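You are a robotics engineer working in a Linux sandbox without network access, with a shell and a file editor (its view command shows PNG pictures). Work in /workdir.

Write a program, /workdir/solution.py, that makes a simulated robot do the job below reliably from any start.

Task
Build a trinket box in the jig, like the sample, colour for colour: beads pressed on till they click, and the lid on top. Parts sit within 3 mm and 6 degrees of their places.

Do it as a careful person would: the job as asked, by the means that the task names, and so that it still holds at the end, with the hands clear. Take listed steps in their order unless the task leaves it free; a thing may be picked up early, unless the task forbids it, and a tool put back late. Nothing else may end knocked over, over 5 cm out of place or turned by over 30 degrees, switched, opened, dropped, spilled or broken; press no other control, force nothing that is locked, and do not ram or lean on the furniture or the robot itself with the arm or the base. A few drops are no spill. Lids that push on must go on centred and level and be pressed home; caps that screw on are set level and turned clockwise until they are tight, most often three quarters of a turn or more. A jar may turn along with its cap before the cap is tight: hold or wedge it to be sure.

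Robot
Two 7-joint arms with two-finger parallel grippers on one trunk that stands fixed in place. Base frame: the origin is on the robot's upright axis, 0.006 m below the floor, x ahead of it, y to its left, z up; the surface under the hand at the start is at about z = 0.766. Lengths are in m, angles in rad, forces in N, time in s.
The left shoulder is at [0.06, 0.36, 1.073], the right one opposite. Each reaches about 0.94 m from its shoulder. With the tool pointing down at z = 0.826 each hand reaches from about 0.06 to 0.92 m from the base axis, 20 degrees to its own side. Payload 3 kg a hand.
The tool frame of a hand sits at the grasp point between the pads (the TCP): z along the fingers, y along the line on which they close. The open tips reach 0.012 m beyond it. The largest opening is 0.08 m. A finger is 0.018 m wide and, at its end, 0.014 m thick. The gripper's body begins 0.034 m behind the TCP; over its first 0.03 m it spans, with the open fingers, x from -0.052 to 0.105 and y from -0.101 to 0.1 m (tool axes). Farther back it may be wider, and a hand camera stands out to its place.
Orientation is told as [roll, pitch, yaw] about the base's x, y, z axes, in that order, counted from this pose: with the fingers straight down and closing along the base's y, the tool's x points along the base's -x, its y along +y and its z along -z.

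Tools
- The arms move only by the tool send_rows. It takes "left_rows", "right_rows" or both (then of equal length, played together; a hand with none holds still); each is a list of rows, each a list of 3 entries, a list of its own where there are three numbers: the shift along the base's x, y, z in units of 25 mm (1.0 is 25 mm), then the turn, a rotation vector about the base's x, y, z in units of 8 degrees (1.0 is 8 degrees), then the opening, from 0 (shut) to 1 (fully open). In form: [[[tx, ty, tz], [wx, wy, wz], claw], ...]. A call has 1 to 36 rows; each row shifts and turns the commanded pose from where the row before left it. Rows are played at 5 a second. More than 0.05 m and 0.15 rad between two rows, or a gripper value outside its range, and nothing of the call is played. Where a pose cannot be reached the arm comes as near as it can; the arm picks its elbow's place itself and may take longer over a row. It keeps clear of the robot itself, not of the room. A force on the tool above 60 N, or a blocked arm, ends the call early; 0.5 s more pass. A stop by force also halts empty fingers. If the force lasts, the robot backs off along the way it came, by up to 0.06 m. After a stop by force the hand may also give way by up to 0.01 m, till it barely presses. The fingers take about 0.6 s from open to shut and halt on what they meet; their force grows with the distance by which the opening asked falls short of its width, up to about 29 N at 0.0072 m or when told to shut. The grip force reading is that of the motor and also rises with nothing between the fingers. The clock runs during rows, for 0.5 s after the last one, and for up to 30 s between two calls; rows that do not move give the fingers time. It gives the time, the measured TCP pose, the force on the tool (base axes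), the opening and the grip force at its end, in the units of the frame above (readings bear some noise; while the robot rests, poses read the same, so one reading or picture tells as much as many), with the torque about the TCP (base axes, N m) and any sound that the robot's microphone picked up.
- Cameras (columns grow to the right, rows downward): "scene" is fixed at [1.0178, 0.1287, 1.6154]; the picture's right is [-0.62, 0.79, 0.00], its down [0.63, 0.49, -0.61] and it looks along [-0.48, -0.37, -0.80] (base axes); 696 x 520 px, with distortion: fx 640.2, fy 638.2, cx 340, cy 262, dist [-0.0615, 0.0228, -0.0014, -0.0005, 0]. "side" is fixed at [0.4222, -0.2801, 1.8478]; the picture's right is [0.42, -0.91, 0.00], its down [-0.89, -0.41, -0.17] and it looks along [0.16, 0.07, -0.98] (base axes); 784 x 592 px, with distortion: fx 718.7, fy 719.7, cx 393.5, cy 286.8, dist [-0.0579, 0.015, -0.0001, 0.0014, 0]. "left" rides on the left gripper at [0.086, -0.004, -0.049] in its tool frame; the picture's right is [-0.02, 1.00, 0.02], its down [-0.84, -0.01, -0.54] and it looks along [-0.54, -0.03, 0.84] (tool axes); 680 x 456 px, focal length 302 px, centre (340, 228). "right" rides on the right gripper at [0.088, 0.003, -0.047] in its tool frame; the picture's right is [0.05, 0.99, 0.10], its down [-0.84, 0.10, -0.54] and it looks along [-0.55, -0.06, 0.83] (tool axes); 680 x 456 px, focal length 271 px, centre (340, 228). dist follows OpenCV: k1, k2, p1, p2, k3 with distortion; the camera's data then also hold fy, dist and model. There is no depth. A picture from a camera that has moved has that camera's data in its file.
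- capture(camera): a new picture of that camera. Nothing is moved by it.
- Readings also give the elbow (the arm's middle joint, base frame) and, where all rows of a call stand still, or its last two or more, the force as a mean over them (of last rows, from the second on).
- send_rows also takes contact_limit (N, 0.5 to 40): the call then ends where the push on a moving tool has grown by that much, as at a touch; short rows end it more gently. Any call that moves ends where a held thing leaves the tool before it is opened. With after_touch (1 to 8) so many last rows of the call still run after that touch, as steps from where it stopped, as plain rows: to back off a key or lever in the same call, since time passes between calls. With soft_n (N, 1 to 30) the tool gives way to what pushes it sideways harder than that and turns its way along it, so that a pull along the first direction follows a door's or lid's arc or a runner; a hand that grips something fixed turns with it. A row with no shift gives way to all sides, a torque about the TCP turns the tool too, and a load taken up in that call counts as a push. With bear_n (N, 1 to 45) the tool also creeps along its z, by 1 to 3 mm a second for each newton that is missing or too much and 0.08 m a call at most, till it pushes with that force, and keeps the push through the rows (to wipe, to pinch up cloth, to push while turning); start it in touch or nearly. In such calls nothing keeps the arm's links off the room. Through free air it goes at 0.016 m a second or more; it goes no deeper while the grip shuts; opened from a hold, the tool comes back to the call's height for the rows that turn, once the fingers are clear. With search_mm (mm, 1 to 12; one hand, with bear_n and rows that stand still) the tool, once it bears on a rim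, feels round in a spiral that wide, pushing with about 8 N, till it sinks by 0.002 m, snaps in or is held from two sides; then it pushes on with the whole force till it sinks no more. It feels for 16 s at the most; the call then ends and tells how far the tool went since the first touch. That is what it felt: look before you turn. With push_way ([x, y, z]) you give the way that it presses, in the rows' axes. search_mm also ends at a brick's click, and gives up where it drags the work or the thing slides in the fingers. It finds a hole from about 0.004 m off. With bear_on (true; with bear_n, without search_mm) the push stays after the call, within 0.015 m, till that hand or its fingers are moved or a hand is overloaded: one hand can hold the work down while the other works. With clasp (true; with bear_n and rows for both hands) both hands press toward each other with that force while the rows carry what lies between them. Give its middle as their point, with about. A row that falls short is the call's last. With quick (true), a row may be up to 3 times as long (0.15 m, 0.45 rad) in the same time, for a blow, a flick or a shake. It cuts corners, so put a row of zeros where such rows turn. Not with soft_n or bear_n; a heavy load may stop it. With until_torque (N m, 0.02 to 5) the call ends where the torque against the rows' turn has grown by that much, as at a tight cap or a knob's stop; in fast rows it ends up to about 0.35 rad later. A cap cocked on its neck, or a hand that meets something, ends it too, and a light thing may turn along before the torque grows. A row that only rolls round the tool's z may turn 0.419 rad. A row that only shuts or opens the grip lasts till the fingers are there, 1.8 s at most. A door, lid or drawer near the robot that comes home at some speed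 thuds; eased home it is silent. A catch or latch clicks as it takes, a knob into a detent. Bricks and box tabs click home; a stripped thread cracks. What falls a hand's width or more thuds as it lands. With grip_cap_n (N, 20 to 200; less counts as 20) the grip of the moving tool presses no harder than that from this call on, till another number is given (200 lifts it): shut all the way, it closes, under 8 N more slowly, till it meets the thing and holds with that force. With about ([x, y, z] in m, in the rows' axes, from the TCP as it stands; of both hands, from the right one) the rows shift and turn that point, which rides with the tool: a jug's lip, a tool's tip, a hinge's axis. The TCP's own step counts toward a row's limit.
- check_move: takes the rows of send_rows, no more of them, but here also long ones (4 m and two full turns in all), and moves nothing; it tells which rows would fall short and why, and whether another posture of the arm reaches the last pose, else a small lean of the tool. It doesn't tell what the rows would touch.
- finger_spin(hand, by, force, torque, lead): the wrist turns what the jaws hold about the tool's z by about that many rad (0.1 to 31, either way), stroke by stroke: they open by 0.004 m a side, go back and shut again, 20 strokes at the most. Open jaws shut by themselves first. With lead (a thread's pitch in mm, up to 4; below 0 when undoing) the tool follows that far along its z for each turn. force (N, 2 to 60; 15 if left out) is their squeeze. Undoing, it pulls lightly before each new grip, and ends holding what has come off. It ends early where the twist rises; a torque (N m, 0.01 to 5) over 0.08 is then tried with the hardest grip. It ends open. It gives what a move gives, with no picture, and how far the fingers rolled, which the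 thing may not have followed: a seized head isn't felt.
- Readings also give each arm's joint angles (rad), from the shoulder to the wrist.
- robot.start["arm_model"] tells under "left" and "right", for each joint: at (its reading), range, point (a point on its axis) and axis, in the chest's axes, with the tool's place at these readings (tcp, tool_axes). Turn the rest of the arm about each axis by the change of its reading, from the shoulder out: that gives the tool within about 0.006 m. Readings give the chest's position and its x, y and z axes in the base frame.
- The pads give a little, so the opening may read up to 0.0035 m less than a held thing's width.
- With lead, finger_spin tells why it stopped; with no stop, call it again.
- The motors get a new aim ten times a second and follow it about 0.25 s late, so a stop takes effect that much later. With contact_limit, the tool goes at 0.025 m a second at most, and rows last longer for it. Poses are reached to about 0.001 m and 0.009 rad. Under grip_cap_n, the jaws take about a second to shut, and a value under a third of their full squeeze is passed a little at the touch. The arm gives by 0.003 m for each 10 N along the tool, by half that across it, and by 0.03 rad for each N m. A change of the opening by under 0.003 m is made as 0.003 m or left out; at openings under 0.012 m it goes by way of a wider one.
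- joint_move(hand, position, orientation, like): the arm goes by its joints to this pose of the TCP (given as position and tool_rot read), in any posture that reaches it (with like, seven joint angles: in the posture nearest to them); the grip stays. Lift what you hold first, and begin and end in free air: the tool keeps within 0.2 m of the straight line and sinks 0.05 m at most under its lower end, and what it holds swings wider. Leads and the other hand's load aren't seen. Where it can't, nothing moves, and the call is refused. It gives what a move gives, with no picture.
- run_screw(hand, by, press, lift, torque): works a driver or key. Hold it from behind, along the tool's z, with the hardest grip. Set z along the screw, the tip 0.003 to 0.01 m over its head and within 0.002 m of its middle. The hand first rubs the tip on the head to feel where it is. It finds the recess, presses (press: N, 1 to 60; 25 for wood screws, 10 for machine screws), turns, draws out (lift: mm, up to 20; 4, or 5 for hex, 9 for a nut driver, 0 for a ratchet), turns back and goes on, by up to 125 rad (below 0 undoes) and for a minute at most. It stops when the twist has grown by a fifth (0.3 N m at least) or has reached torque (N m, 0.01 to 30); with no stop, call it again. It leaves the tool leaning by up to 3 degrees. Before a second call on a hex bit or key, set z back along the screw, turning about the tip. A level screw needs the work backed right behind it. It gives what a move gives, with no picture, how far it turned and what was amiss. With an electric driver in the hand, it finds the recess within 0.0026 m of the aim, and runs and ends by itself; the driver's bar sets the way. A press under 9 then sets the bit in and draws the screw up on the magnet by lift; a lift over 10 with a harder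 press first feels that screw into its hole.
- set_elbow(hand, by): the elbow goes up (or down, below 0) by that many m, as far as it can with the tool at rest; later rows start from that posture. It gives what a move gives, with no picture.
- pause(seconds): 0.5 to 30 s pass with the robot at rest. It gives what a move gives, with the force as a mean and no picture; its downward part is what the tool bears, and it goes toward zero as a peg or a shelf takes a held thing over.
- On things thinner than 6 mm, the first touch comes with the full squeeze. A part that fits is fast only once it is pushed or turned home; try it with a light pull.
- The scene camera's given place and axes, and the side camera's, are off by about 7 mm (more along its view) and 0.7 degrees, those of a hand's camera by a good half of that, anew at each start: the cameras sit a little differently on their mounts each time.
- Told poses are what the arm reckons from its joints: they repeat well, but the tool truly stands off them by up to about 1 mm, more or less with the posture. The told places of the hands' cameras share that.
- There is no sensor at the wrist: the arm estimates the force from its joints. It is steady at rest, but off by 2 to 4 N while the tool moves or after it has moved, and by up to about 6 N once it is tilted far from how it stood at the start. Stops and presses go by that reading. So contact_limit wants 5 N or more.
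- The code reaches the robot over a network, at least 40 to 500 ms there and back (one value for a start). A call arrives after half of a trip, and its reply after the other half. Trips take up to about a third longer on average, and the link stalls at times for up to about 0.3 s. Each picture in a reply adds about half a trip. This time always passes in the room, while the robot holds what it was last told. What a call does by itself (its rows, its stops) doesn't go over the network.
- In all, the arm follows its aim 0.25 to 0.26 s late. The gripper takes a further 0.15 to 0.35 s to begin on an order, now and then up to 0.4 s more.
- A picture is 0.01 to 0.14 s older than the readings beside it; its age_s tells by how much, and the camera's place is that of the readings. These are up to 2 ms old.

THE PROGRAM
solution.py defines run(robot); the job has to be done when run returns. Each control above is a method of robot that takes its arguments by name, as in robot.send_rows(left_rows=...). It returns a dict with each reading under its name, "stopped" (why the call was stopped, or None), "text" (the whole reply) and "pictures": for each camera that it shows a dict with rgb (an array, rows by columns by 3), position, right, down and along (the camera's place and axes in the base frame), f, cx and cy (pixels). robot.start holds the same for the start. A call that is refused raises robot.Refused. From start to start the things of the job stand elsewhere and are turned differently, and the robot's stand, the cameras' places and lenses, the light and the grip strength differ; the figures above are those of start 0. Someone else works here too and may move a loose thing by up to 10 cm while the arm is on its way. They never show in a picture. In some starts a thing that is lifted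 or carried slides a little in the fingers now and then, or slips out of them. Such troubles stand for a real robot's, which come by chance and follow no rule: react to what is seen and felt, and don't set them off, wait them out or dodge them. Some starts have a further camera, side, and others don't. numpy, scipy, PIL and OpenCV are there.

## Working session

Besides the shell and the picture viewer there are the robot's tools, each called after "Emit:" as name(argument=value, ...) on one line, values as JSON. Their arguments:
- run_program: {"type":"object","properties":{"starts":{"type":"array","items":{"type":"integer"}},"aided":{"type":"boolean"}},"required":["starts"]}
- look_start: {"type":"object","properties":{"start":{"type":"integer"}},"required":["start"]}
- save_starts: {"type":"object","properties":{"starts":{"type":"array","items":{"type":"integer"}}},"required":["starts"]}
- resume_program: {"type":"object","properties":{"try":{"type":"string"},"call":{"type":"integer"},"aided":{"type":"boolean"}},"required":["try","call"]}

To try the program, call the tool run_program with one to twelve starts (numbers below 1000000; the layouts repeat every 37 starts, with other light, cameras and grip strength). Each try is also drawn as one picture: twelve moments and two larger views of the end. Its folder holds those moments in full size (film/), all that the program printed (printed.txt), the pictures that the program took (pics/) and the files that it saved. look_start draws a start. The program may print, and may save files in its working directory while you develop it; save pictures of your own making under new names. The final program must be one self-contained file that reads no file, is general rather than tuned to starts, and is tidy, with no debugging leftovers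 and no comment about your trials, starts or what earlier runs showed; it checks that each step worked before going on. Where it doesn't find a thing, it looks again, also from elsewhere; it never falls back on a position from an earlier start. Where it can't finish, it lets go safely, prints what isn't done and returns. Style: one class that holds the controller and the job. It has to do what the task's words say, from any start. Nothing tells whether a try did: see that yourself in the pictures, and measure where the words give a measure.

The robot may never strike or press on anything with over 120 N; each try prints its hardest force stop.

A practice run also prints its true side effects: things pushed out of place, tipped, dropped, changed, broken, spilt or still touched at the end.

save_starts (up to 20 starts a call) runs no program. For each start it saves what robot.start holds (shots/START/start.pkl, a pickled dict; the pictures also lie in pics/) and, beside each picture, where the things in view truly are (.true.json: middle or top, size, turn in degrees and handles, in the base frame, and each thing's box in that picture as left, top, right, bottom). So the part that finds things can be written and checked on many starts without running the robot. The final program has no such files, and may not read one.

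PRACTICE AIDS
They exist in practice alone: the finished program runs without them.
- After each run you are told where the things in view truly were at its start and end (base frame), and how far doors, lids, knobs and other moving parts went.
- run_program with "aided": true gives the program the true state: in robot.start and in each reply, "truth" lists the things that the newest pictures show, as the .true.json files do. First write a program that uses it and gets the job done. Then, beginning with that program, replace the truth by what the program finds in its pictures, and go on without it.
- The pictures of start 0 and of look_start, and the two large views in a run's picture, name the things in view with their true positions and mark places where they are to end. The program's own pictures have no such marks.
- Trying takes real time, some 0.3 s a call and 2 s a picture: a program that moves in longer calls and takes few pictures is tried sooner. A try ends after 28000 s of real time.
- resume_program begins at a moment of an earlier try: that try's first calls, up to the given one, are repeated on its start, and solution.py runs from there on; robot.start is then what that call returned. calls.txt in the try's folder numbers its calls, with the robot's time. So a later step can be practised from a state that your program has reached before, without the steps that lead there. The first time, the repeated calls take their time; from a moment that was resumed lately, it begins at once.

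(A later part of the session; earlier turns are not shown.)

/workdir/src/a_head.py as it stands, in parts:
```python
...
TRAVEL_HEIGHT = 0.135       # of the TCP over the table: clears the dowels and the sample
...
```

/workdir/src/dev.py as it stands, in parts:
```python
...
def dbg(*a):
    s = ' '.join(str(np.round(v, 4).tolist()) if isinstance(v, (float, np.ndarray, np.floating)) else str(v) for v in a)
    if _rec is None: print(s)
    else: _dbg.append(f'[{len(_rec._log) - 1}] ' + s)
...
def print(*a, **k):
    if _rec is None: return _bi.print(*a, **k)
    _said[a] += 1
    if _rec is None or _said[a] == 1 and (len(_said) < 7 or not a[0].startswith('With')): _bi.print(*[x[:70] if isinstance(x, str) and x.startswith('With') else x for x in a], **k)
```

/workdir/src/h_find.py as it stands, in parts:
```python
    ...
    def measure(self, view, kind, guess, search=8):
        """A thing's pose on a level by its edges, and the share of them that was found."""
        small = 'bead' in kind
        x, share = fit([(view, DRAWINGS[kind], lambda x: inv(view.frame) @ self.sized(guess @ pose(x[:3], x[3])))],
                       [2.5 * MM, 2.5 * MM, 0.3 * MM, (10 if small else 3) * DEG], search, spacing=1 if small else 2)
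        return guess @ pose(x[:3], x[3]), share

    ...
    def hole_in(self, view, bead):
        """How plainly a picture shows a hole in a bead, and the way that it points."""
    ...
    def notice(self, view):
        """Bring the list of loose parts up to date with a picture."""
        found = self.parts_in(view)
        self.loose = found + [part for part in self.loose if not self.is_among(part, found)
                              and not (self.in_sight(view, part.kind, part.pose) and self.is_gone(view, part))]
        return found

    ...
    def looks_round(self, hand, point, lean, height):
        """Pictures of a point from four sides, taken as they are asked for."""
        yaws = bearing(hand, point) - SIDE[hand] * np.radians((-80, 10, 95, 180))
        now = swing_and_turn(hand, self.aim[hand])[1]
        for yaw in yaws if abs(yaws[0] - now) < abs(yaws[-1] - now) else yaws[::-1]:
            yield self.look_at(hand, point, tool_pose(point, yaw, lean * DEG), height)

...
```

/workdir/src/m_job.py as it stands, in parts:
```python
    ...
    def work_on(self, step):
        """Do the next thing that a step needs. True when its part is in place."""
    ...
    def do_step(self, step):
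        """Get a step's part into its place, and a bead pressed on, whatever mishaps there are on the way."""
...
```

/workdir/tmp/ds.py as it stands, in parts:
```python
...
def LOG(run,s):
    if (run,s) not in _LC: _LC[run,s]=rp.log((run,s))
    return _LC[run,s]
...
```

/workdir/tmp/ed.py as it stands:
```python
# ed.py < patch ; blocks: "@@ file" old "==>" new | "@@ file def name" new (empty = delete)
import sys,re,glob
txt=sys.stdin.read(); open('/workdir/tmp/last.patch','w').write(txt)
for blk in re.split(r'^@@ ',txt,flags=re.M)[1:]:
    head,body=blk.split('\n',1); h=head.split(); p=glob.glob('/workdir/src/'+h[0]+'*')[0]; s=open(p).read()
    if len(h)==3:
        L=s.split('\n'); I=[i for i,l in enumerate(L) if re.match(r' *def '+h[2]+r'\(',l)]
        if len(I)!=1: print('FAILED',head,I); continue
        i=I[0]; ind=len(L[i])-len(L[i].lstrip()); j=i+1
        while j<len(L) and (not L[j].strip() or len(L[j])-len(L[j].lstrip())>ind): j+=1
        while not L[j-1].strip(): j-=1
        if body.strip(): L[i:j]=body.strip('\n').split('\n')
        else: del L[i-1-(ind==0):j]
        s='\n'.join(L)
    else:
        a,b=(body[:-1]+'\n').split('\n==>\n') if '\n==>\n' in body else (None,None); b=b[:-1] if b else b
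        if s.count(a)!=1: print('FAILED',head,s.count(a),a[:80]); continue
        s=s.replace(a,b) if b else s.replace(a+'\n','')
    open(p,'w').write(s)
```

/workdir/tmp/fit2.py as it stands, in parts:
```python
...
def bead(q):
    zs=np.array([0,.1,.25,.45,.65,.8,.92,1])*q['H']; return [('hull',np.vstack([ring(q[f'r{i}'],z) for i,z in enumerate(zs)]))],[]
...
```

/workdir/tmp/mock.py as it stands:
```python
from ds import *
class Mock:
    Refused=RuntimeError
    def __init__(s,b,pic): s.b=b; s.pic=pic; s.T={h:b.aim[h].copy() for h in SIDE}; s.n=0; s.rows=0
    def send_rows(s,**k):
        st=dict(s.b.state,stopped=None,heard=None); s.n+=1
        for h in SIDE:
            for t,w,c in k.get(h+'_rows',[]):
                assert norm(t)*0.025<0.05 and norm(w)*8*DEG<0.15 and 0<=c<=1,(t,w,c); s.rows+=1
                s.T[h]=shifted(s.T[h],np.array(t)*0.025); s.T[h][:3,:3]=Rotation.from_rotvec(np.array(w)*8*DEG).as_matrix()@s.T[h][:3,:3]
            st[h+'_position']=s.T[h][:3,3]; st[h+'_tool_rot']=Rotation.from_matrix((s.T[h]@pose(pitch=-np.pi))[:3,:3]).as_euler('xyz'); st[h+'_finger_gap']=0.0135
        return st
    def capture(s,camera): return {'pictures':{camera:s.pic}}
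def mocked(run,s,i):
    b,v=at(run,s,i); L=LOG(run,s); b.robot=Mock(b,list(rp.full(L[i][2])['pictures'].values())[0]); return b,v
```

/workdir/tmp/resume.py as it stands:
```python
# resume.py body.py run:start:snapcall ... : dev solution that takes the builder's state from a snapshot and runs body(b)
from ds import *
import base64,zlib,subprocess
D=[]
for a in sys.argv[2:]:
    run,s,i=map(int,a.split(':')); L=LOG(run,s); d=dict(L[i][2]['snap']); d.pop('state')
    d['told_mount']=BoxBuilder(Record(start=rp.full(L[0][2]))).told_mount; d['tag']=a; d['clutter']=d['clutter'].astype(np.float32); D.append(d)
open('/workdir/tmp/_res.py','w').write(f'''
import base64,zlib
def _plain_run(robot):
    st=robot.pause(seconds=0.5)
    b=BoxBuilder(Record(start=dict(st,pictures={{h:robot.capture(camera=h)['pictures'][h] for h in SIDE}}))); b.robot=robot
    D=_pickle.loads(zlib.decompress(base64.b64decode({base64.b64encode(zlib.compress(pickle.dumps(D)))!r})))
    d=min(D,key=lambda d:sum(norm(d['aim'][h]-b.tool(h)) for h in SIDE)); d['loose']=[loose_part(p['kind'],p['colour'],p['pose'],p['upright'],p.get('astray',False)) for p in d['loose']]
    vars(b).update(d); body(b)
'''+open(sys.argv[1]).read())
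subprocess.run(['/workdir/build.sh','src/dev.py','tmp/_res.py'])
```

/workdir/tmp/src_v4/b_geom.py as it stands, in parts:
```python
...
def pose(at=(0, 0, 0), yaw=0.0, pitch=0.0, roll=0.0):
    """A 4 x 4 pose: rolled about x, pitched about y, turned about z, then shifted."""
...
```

```bash
cd /workdir/tmp; cat mkexp.py; cat ev.sh; cat drops.py; cat ../src/dev.py; cat allplan.sh
```

```text
# mkexp.py body.py : aided dev solution; builder is set up from truth (no calibration), then body(b) runs
from t8 import *
import subprocess
W={}
for s in range(25):
    b=world(s); W[s]=(np.round(tr.load(s)['left_position'][:2],3).tolist()+np.round(tr.load(s)['right_position'][:2],3).tolist(),[float(v) for v in (*b.jig[:2,3],yaw_of(b.jig),*b.sample[:2,3],yaw_of(b.sample))],[float(v) for p in b.loose if p.kind=='lid' for v in p.pose[:2,3]])
open('_res.py','w').write(f'''
_W={W!r}
def truth_parts(b,T):
    out=[]
    for t in T:
        k=[k for k,w in(('bar','drilled'),('bead','bead'),('lid','knobbed')) if w in t['name']]
        if k: p=loose_part(k[0],t['name'].split()[0] if k[0]=='bar' else None,pose((*t['centre'][:2],b.table),t['yaw']*DEG)); p.t=t; out.append(p)
    return out
def _plain_run(robot):
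    b=BoxBuilder(robot); T=robot.start['truth']; bar=[t for t in T if 'bar' in t['name']][0]; b.table=bar['foot_top_z'][0]; b.scale=bar['size'][0]/114
    smp=[t for t in T if 'sample' in t['name']][0]
    b.tag=min(_W,key=lambda s:norm(np.array(_W[s][1][3:5])-(pose(smp['centre'],(smp['yaw']+90)*DEG)@pose((0.019,0,0)))[:2,3])); w=_W[b.tag][1]
    b.jig=b.floor=pose((*w[:2],b.table),w[2]); b.sample=pose((*w[3:5],b.table+0.005),w[5]); b.loose=truth_parts(b,T)
    b.clutter=filled([block((0.135,0.2),(-0.07,0.05),(0,0.085),b.jig),block((0.175,0.2),(-0.55,0.22),(0,0.085),b.jig)],0.012); b.park('left'); body(b)
'''+open(sys.argv[1]).read())
subprocess.run(['/workdir/build.sh','src/dev.py','tmp/_res.py'])
#!/bin/bash
# ev.sh run start [from] [to] : main events
grep -E "plan|MISHAP|DROP|stray|hole|unwound" /workdir/runs/$(printf %03d $1)_start$2/dbg.txt | awk -F'[][]' -v a=${3:-0} -v b=${4:-99999} '$2>=a && $2<=b' | sed -E 's/([0-9]\.[0-9]{3})[0-9]+/\1/g; s/True/T/g; s/False/F/g; s/, /,/g; s/the (right|left) arm was stopped: //' | grep -v "MISHAP dropped" | cut -c1-110

# test harness: lets go of held parts at random moments, to exercise the recovery
_plain_follow = BoxBuilder.follow
_DROP_P = {'bar': 0.4, 'bead': 0.6, 'lid': 0.8}
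def _follow(b, hand, poses, rest=0, **o):
    if not hasattr(b, '_rng'): b._rng = np.random.default_rng(int(abs(b.aim['left'][0, 3]) * 1e5) + _SEED); b._done = set()
    h = b.held
    if h and not hasattr(h, 'left'):
        h.left = b._rng.integers(3, 48) if len(b.built) not in b._done and b._rng.random() < _DROP_P[h.kind] else 10 ** 6; b._done.add(len(b.built))
    if h and not o and h.left < len(poses) + rest:
        _plain_follow(b, hand, poses[:max(1, h.left)]); T = b.tool(hand)
        b.claw[hand] = 0.33; _plain_follow(b, hand, [], 3); b.claw[hand] = 0; _plain_follow(b, hand, [], 3); h.left = 10 ** 6
        dbg('DROP', len(b.built), name_of(h), (apply(inv(b.jig), T[:3, 3]) * 1000).round())
        b.state = dict(b.state, stopped='dropped'); return False
    if h: h.left -= len(poses) + rest if not o else -10 ** 6
    return _plain_follow(b, hand, poses, rest, **o)
BoxBuilder.follow = _follow
_SEED = 1


import pickle as _pickle, time as _time
class _Recorder:
    def __init__(s, robot):
        s._r = robot; s.start = robot.start; s.Refused = robot.Refused; s._log = [('start', {}, s._slim(robot.start))]
    def _slim(s, o):
        o = dict(o); o['pictures'] = {c: {k: v for k, v in p.items() if k != 'rgb'} for c, p in o.get('pictures', {}).items()}; return o
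    def __getattr__(s, name):
        def call(**kw):
            o = getattr(s._r, name)(**kw); s._log.append((name, kw, s._slim(o))); return o
        return call
_plain_run = run
def run(robot):
    global _rec
    _rec = _Recorder(robot); t = _time.time(); c = _time.process_time()
    try: _plain_run(_rec)
    finally:
        _pickle.dump(_rec._log, open('log.pkl', 'wb')); open('dbg.txt', 'w').write('\n'.join(_dbg) + '\n'); print('real', round(_time.time() - t), 'cpu', round(_time.process_time() - c))
_dbg = []; _rec = None
def dbg(*a):
    s = ' '.join(str(np.round(v, 4).tolist()) if isinstance(v, (float, np.ndarray, np.floating)) else str(v) for v in a)
    if _rec is None: print(s)
    else: _dbg.append(f'[{len(_rec._log) - 1}] ' + s)
import copy as _copy
_plain_look = BoxBuilder.look
def _snap(b):
    d = {k: v for k, v in vars(b).items() if k in ('mount', 'scale', 'table', 'jig', 'floor', 'sample', 'held', 'built', 'steps', 'jig_for', 'claw', 'aim', 'working')}
    d = _copy.deepcopy(d); d['loose'] = [dict(vars(p)) for p in b.loose]; d['clutter'] = b.clutter
    d['state'] = {k: v for k, v in b.state.items() if k != 'pictures'}
    return d
def _look(b, camera):
    v = _plain_look(b, camera)
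    if _rec is not None: _rec._log[-1][2]['snap'] = _snap(b)
    elif hasattr(b.robot, 'L') and isinstance(b.robot.L, list): b.robot.L[b.robot.i][2]['snap'] = _snap(b)
    return v
BoxBuilder.look = _look
import builtins as _bi
_said = Counter()
def print(*a, **k):
    if _rec is None: return _bi.print(*a, **k)
    _said[a] += 1
    if _rec is None or _said[a] == 1 and (len(_said) < 7 or not a[0].startswith('With')): _bi.print(*[x[:70] if isinstance(x, str) and x.startswith('With') else x for x in a], **k)
(python3 t8.py $(seq 0 2 24) > a.txt 2>&1 &  python3 t8.py $(seq 1 2 23) > b.txt 2>&1; wait); cat a.txt b.txt | sort -n | python3 -c "
import sys
for l in sys.stdin:
  P=[p.strip() for p in l.split('|') if any(w in p for w in('lay','drag','NO'))]
  if P: print(*l.split()[:3],*P,sep=' | ')"
```

```bash
cd /workdir && python3 tmp/ed.py <<'E'
@@ m_ def find_hole
    def find_hole(self, hand, bead, view):
        """Tell how a bead lies: by a picture from above if it looks round in that and nothing was upset, else from all sides."""
        views = [view]
        if self.had_mishap or self.measure(view, 'bead', bead.pose)[1] < 0.85:
            views += self.looks_round(hand, bead.pose[:3, 3], -25, TRAVEL_HEIGHT)
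        roundness = min(sorted(self.measure(view, 'bead', bead.pose)[1] for view in views)[-2:])
        plainness, way = max((self.hole_in(view, bead.pose) for view in views), key=lambda result: result[0])
        dbg('hole', plainness, roundness, way)
        bead.pose, bead.upright = pose(bead.pose[:3, 3], np.arctan2(-way[1], -way[0])), plainness < 0.2 and roundness > 0.82
@@ m_
                upset, dead_ends = True, dead_ends + isinstance(mishap, DeadEnd)
==>
                upset = self.had_mishap = True
                dead_ends += isinstance(mishap, DeadEnd)
@@ f_
        self.clicked = False
        self.told_mount
==>
        self.clicked = False
        self.had_mishap = False
        self.told_mount
E
./build.sh src/dev.py; cd tmp; ./ev.sh 17 8 | head -12; python3 - <<'E'
from ds import *
L=LOG(17,8)
print([i for i in range(60,130) if 'snap' in L[i][2]])
E
cat t17.py | head -30
```

```text
[25] unwound None [-0.086,-0.667,-0.103,2.806,-0.073,1.002,-0.124]
[45] plan 0 purple bar fit right (0,2,8,0) 0.2 [0.611,-0.236] T F F
[55] DROP 0 purple bar [-19.0,-121.0,55.0]
[61] plan 0 purple bar fit right (0,2,8,0) 0.0 [0.499,0.130] T F F
[82] plan 1 purple bar lay right (0,2,8,0) 6.7 [0.646,-0.186] F F F
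[85] MISHAP the bar is not as it was
[96] plan 1 purple bar stroke left F 1.2 [0.631,-0.234] F F F
[107] plan 1 purple bar stroke left F 1.2 [0.631,-0.233] F F F
[128] plan 1 purple bar stroke left F 1.4 [0.618,-0.232] F F F
[142] plan 1 purple bar stroke left F 1.7 [0.617,-0.232] F F F
[160] plan 1 purple bar stroke left F 1.7 [0.617,-0.233] F F F
[174] plan 1 purple bar stroke left F 2.8 [0.611,-0.230] F F F
[61, 64, 68, 70, 72, 75, 80, 82, 85, 89, 92, 94, 96, 99, 107, 111, 119, 121, 124, 126, 128]
from mock import *
C=caps(11,2); L=LOG(11,2)
for n in (0,3,7,8,11,12):
    i=[i for i in C if len(L[i][2]['snap']['built'])==n and L[i][2]['snap']['steps'] and not L[i][2]['snap']['held']][0]
    b,v=mocked(11,2,i); b.notice(v)
    S.dbg=lambda *a: print(*(a if a[0]=='plan' else a[:1]),end=' ')
    step=b.steps[len(b.built)]; t=time.time()
    b.seen_closely=lambda plan: plan.part
    try:
        for _ in range(3): b.work_on(step)
    except Mishap as m: print('M',m)
    print('t',time.time()-t,b.robot.rows)
    if step.kind=='bead':
        try: b.press(step)
        except Mishap as m: print('M',m)
```

```bash
cd /workdir/tmp; cat > t44.py <<'E'
from mock import *
b,v=mocked(17,8,96); b.notice(v)
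S.dbg=lambda *a: print(*(a if a[0] in('plan','handover') else a[:1]),end=' ')
step=b.steps[len(b.built)]; b.seen_closely=lambda plan: plan.part
try: b.work_on(step)
except Mishap as m: print('M',m)
E
timeout 200 python3 t44.py 2>&1 | tail -8; timeout 300 python3 t17.py 2>&1 | cut -c1-200 | tail -14
cat > body.py <<'E'
def body(b):
    print(b.do_step(b.steps[len(b.built)]))
E
python3 resume.py body.py 17:8:96
```

```text
plan 1 purple bar turn right (0, 2, -36, 0) 0.2 [ 0.63 -0.23] False False False gap in hand handover 0.0135 [1.9, 0.5, 0.5] [0. 0. 0.] in hand plan 0 purple bar fit right (10, 2, 8, 0) 0.3 [ 0.77 -0.01] True False False gap in hand in hand floor M the bar sits badly in the fingers
t 1.8652622699737549 101
plan 3 plain bar fit right (0, 2, 8, 0) 0.0 [ 0.79 -0.53] True False False gap in hand in hand floor M the bar sits badly in the fingers
t 1.6049513816833496 73
plan 7 pink bar fit right (0, 2, 8, 0) 0.0 [ 0.7  -0.47] True False False gap in hand in hand floor M the bar sits badly in the fingers
t 1.5644145011901855 71
plan 8 bead fit right (8, 2, 0, 0) 0.0 [ 0.68 -0.22] True False False gap in hand in hand floor M the bead sits badly in the fingers
t 0.7544655799865723 101
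press press press press press M the bead is not on its dowel
plan 11 bead fit right (0, 2, 0, 0) 0.0 [0.6  0.09] True False False gap in hand in hand floor M the bead sits badly in the fingers
t 0.5958375930786133 70
press press press press press M the bead is not on its dowel
plan 12 lid fit right (10, 14, 0, 0) 0.0 [ 0.65 -0.35] True False False gap in hand in hand floor M the lid sits badly in the fingers
t 0.42763495445251465 63
```

Emit:
resume_program(try="017_start8", call=96, aided=true)

```text
start 8: the program ran to its end; ended at 408 s after 51 calls; force stops 0; side effects: none; picture: runs/018_start8/film.png
truly, at the start (base frame, m): purple drilled bar middle [0.499, 0.131, 0.762], turned -89.0 degrees; purple drilled bar middle [0.612, -0.237, 0.762], turned 11.0 degrees; plain drilled bar middle [0.574, -0.201, 0.762], turned -171.0 degrees; plain drilled bar middle [0.655, 0.117, 0.762], turned -3.0 degrees; green drilled bar middle [0.73, -0.173, 0.762], turned 155.0 degrees; green drilled bar middle [0.724, -0.393, 0.762], turned 160.0 degrees; pink drilled bar middle [0.609, 0.198, 0.762], turned 168.0 degrees; pink drilled bar middle [0.507, -0.052, 0.762], turned -87.0 degrees; knobbed stick lid middle [0.539, -0.332, 0.77], turned -62.0 degrees; corner bead middle [0.649, 0.043, 0.764], turned -85.0 degrees; corner bead middle [0.703, 0.053, 0.764], turned -63.0 degrees; corner bead middle [0.519, 0.231, 0.764], turned -142.0 degrees; corner bead middle [0.569, 0.103, 0.764], turned 41.0 degrees; dowelled stick floor middle [0.665, -0.057, 0.792], turned -89.0 degrees; sample trinket box middle [0.631, 0.293, 0.801], turned -85.0 degrees; pen stand with a star middle [0.839, -0.046, 0.795], turned -111.0 degrees
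truly, at the end (base frame, m): purple drilled bar middle [0.71, -0.057, 0.779], turned -89.0 degrees; purple drilled bar middle [0.62, -0.058, 0.779], turned -90.0 degrees; plain drilled bar middle [0.574, -0.201, 0.762], turned -171.0 degrees; plain drilled bar middle [0.655, 0.117, 0.762], turned -3.0 degrees; green drilled bar middle [0.73, -0.173, 0.762], turned 155.0 degrees; green drilled bar middle [0.724, -0.393, 0.762], turned 160.0 degrees; pink drilled bar middle [0.609, 0.198, 0.762], turned 168.0 degrees; pink drilled bar middle [0.507, -0.052, 0.762], turned -87.0 degrees; knobbed stick lid middle [0.539, -0.332, 0.77], turned -62.0 degrees; corner bead middle [0.649, 0.043, 0.764], turned -85.0 degrees; corner bead middle [0.703, 0.053, 0.764], turned -63.0 degrees; corner bead middle [0.519, 0.231, 0.764], turned -142.0 degrees; corner bead middle [0.562, 0.104, 0.764], turned 43.0 degrees; dowelled stick floor middle [0.666, -0.057, 0.792], turned -89.0 degrees; pen stand with a star middle [0.839, -0.046, 0.795], turned -111.0 degrees; braided stick pot middle [0.925, -0.01, 0.88], turned -44.0 degrees
True
real 131 cpu 7
```

```bash
cd /workdir; cat runs/018_start8/dbg.txt | cut -c1-170; ls runs/018_start8/film
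```

```text
[5] unwound None [-0.084, -0.665, -0.103, 2.805, -0.072, 1.004, -0.127]
[7] plan 1 purple bar turn right (0, 2, -36, 0) 0.2 [0.6324, -0.2332] False False False
[12] gap 0.0108 tool err [0.3296, -0.3689, -0.181]
[14] in hand 0.94 [0.63, 0.21, 0.73] [-0.04, -0.28, 0.32]
[17] aim off [-1.2, -0.0, -0.6] [-0.0, 0.1, -0.0]
[18] handover 0.0124 [-0.2, 2.0, 0.4] [-1.1086, -0.2201, -0.3559]
[22] unwound None [-0.089, -0.663, -0.098, 2.812, -0.073, 0.991, -0.127]
[25] in hand 0.92 [-0.52, -0.31, -2.05] [0.02, -0.59, -0.11]
[30] unwound None [-0.086, -0.67, -0.101, 2.812, -0.073, 0.995, -0.126]
[31] aim off [-1.2, 0.2, 0.4] [0.1, 0.1, -0.3]
[32] plan 1 purple bar fit right (0, 2, 8, 0) 0.0 [0.5691, 0.0332] True False False
[37] gap 0.0124 tool err [-0.4117, 0.4936, 0.0668]
[39] in hand 0.94 [0.52, 0.88, 0.39] [-0.04, -0.39, 0.34]
[41] in hand 0.88 [0.39, 0.01, -0.33] [0.04, -0.32, -0.07]
[41] floor 0.76 [-0.29, 0.9, 0.31] -0.02
[43] in hand 0.87 [0.01, 0.03, 0.01] [0.03, -0.0, 0.05]
[43] floor 0.76 [-0.05, 0.13, 0.4] 0.01
[43] hover off [0.27, 0.24, 0.19]
[46] in hand 0.88 [-0.03, -0.03, 0.03] [-0.02, -0.0, -0.01]
[46] entered 0.2 [-0.9, 0.0, 1.6] False
[47] lowered 3.1 0.003 [-0.5, -1.4, -0.9] False
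[51] floor 0.81 [0.64, -0.47, 0.17] 0.16
[51] seated 0.92 [-0.3, 0.1, 0.0] -0.2
00_0s.png
01_21s.png
02_51s.png
03_72s.png
04_90s.png
05_119s.png
06_178s.png
07_211s.png
08_257s.png
09_306s.png
10_363s.png
11_408s.png
```

View /workdir/runs/018_start8/film.png

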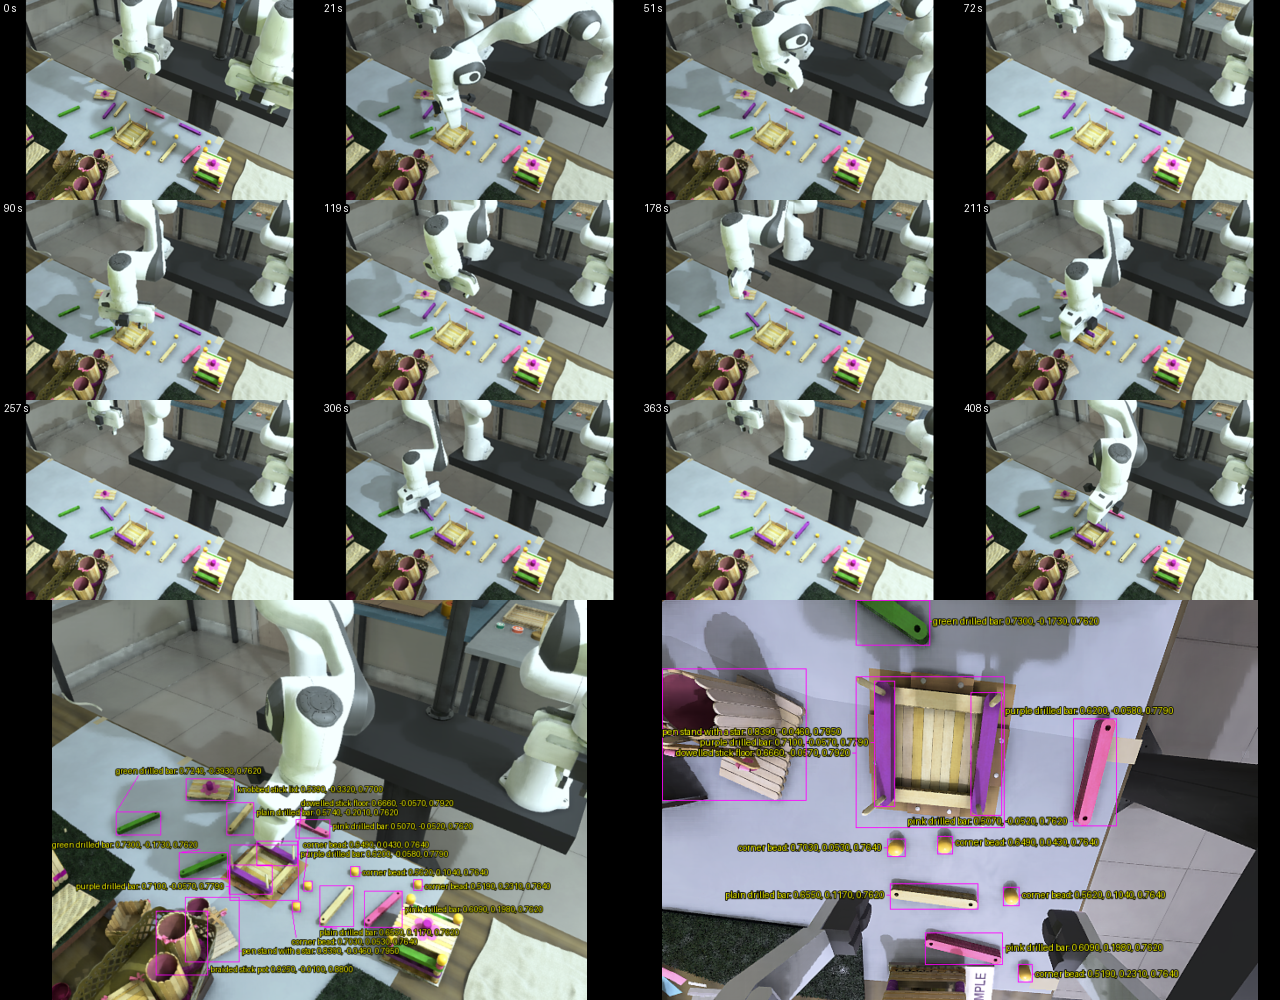

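```bash
cd /workdir/tmp; python3 - <<'E'
from ds import *
for run,rng in ((17,range(0,97)),(18,range(0,52))):
  L=LOG(run,8); last=None
  for i in rng:
    for t in L[i][2].get('truth') or []:
        if 'bead' in t['name'] and abs(t['centre'][1]-0.103)<0.02:
            c=np.round(t['centre'],3).tolist()
            if c!=last: print(run,i,c); last=c
E
```

```text
17 0 [0.569, 0.103, 0.764]
18 0 [0.569, 0.103, 0.764]
18 23 [0.562, 0.104, 0.764]
```

```bash
cd /workdir/tmp; python3 - <<'E'
from ds import *
L=LOG(18,8)
for i in range(0,30):
    c=[np.round(t['centre'],4).tolist() for t in L[i][2].get('truth') or [] if 'bead' in t['name'] and abs(t['centre'][1]-0.103)<0.02]
    print(i,L[i][0],[k for k in L[i][1]][:1],c,np.round(L[i][2]['left_position'],3),np.round(L[i][2]['right_position'],3), L[i][2].get('heard'))
E
```

```text
0 start [] [[0.569, 0.103, 0.764]] [ 0.57 -0.21  0.89] [ 0.38 -0.42  1.03] None
1 pause ['seconds'] [[0.569, 0.103, 0.764]] [ 0.57 -0.21  0.89] [ 0.38 -0.42  1.03] NoneTraceback (most recent call last):
  File "<stdin>", line 5, in <module>
KeyError: 'left_position'
```

```bash
cd /workdir/tmp; python3 - <<'E'
from ds import *
L=LOG(18,8)
for i in range(0,27):
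    c=[np.round(t['centre'],4).tolist() for t in L[i][2].get('truth') or [] if 'bead' in t['name'] and abs(t['centre'][1]-0.103)<0.02]
    print(i,L[i][0][:4],c,L[i][2].get('left_position'),L[i][2].get('right_position'))
E
```

```text
0 star [[0.569, 0.103, 0.764]] [0.5667, -0.2141, 0.8918] [0.3791, -0.4202, 1.0259]
1 paus [[0.569, 0.103, 0.764]] [0.5667, -0.214, 0.8918] [0.3791, -0.4202, 1.0259]
2 capt [[0.569, 0.103, 0.764]] None None
3 capt [[0.569, 0.103, 0.764]] None None
4 send [[0.569, 0.103, 0.764]] [0.3801, 0.4194, 1.0271] [0.3791, -0.4205, 1.0257]
5 join [[0.569, 0.103, 0.764]] [0.3799, 0.4193, 1.0271] [0.3791, -0.4206, 1.0258]
6 send [[0.569, 0.103, 0.764]] [0.3801, 0.4197, 1.027] [0.6491, -0.1649, 0.8917]
7 capt [[0.569, 0.103, 0.764]] None None
8 send [[0.569, 0.103, 0.764]] [0.3801, 0.4198, 1.0269] [0.6218, -0.2679, 0.8585]
9 send [[0.569, 0.103, 0.764]] [0.3801, 0.4198, 1.0269] [0.6221, -0.2677, 0.7994]
10 capt [[0.569, 0.103, 0.764]] None None
11 send [[0.569, 0.103, 0.764]] [0.3801, 0.4197, 1.0269] [0.6222, -0.2679, 0.7686]
12 send [[0.569, 0.103, 0.764]] [0.3801, 0.4198, 1.0269] [0.6222, -0.268, 0.7686]
13 send [[0.569, 0.103, 0.764]] [0.3801, 0.4197, 1.0269] [0.6221, -0.2681, 0.8019]
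14 capt [[0.569, 0.103, 0.764]] None None
15 send [[0.569, 0.103, 0.764]] [0.38, 0.4198, 1.0269] [0.5182, -0.0057, 0.929]
16 send [[0.569, 0.103, 0.764]] [0.5901, 0.0768, 1.0009] [0.5181, -0.0056, 0.929]
17 send [[0.569, 0.103, 0.764]] [0.5896, 0.0059, 0.9302] [0.5182, -0.0057, 0.929]
18 send [[0.569, 0.103, 0.764]] [0.5897, 0.0057, 0.9304] [0.518, -0.0053, 0.9287]
19 send [[0.569, 0.103, 0.764]] [0.5896, 0.0059, 0.9302] [0.5184, -0.0052, 0.9298]
20 send [[0.569, 0.103, 0.764]] [0.5896, 0.0059, 0.9302] [0.5187, -0.0621, 0.9861]
21 send [[0.569, 0.103, 0.764]] [0.5896, 0.006, 0.9302] [0.381, -0.4196, 1.0253]
22 join [[0.569, 0.103, 0.764]] [0.5896, 0.0059, 0.9302] [0.3806, -0.4197, 1.0248]
23 send [[0.562, 0.104, 0.764]] [0.534, 0.0322, 0.8041] [0.3802, -0.42, 1.025]
24 send [[0.562, 0.104, 0.764]] [0.534, 0.0322, 0.8042] [0.3802, -0.42, 1.025]
25 capt [[0.562, 0.104, 0.764]] None None
26 send [[0.562, 0.104, 0.764]] [0.5354, 0.0323, 0.7736] [0.3802, -0.4199, 1.025]
```

```bash
cd /workdir; ./build.sh src/dev.py; cd tmp; time sh allplan.sh 2>&1 | cut -c1-200
```

```text
0 | 10s | 1s | 3:drag c11 l[-114, 12]
3 | 4s | 0s | 1:lay r30 c14
4 | 6s | 1s | 1:lay r38 c11 | 2:lay l0 c8 | 3:lay l20 c10
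5 | 9s | 3s | 1:drag c15 l[-47, 18]
6 | 6s | 2s | 5:drag c11 l[8, 24]
8 | 6s | 0s | 7:lay r10 c11
9 | 12s | 3s | 0:lay l0 c9 | 1:lay r30 c11 | 5:drag c10 l[-15, -20]
10 | 8s | 4s | 3:drag c10 l[-11, 22]
11 | 6s | 1s | early lay | 0:drag c27 r[-3, 25] | 1:lay l30 c12 | 5:lay r-15 c8 | 7:drag c10 r[-15, -20]
12 | 6s | 0s | 3:drag c14 l[-78, 17]
13 | 5s | 1s | 1:lay r0 c8 | 3:lay r20 c12 | 7:drag c11 r[-41, -29]
15 | 8s | 3s | 3:lay r-15 c10
16 | 9s | 4s | 7:drag c11 l[-67, -44]
17 | 10s | 1s | 2:lay r-15 c9 | 3:drag c13 l[-114, -12] | 5:lay l0 c7 | 7:drag c10 r[-22, -12]
18 | 16s | 6s | 1:drag c11 l[-80, -1] | 3:lay r0 c13
19 | 10s | 1s | 5:lay r20 c14 | 7:lay l38 c13
20 | 8s | 1s | 5:lay l0 c8 | 6:lay r0 c11 | 7:lay r20 c12
21 | 5s | 2s | 1:lay r-15 c10
23 | 7s | 0s | 5:drag c10 l[-19, -17]
24 | 5s | 1s | 7:lay l38 c11
real	1m36.012s
user	3m4.388s
sys	0m0.933s
```

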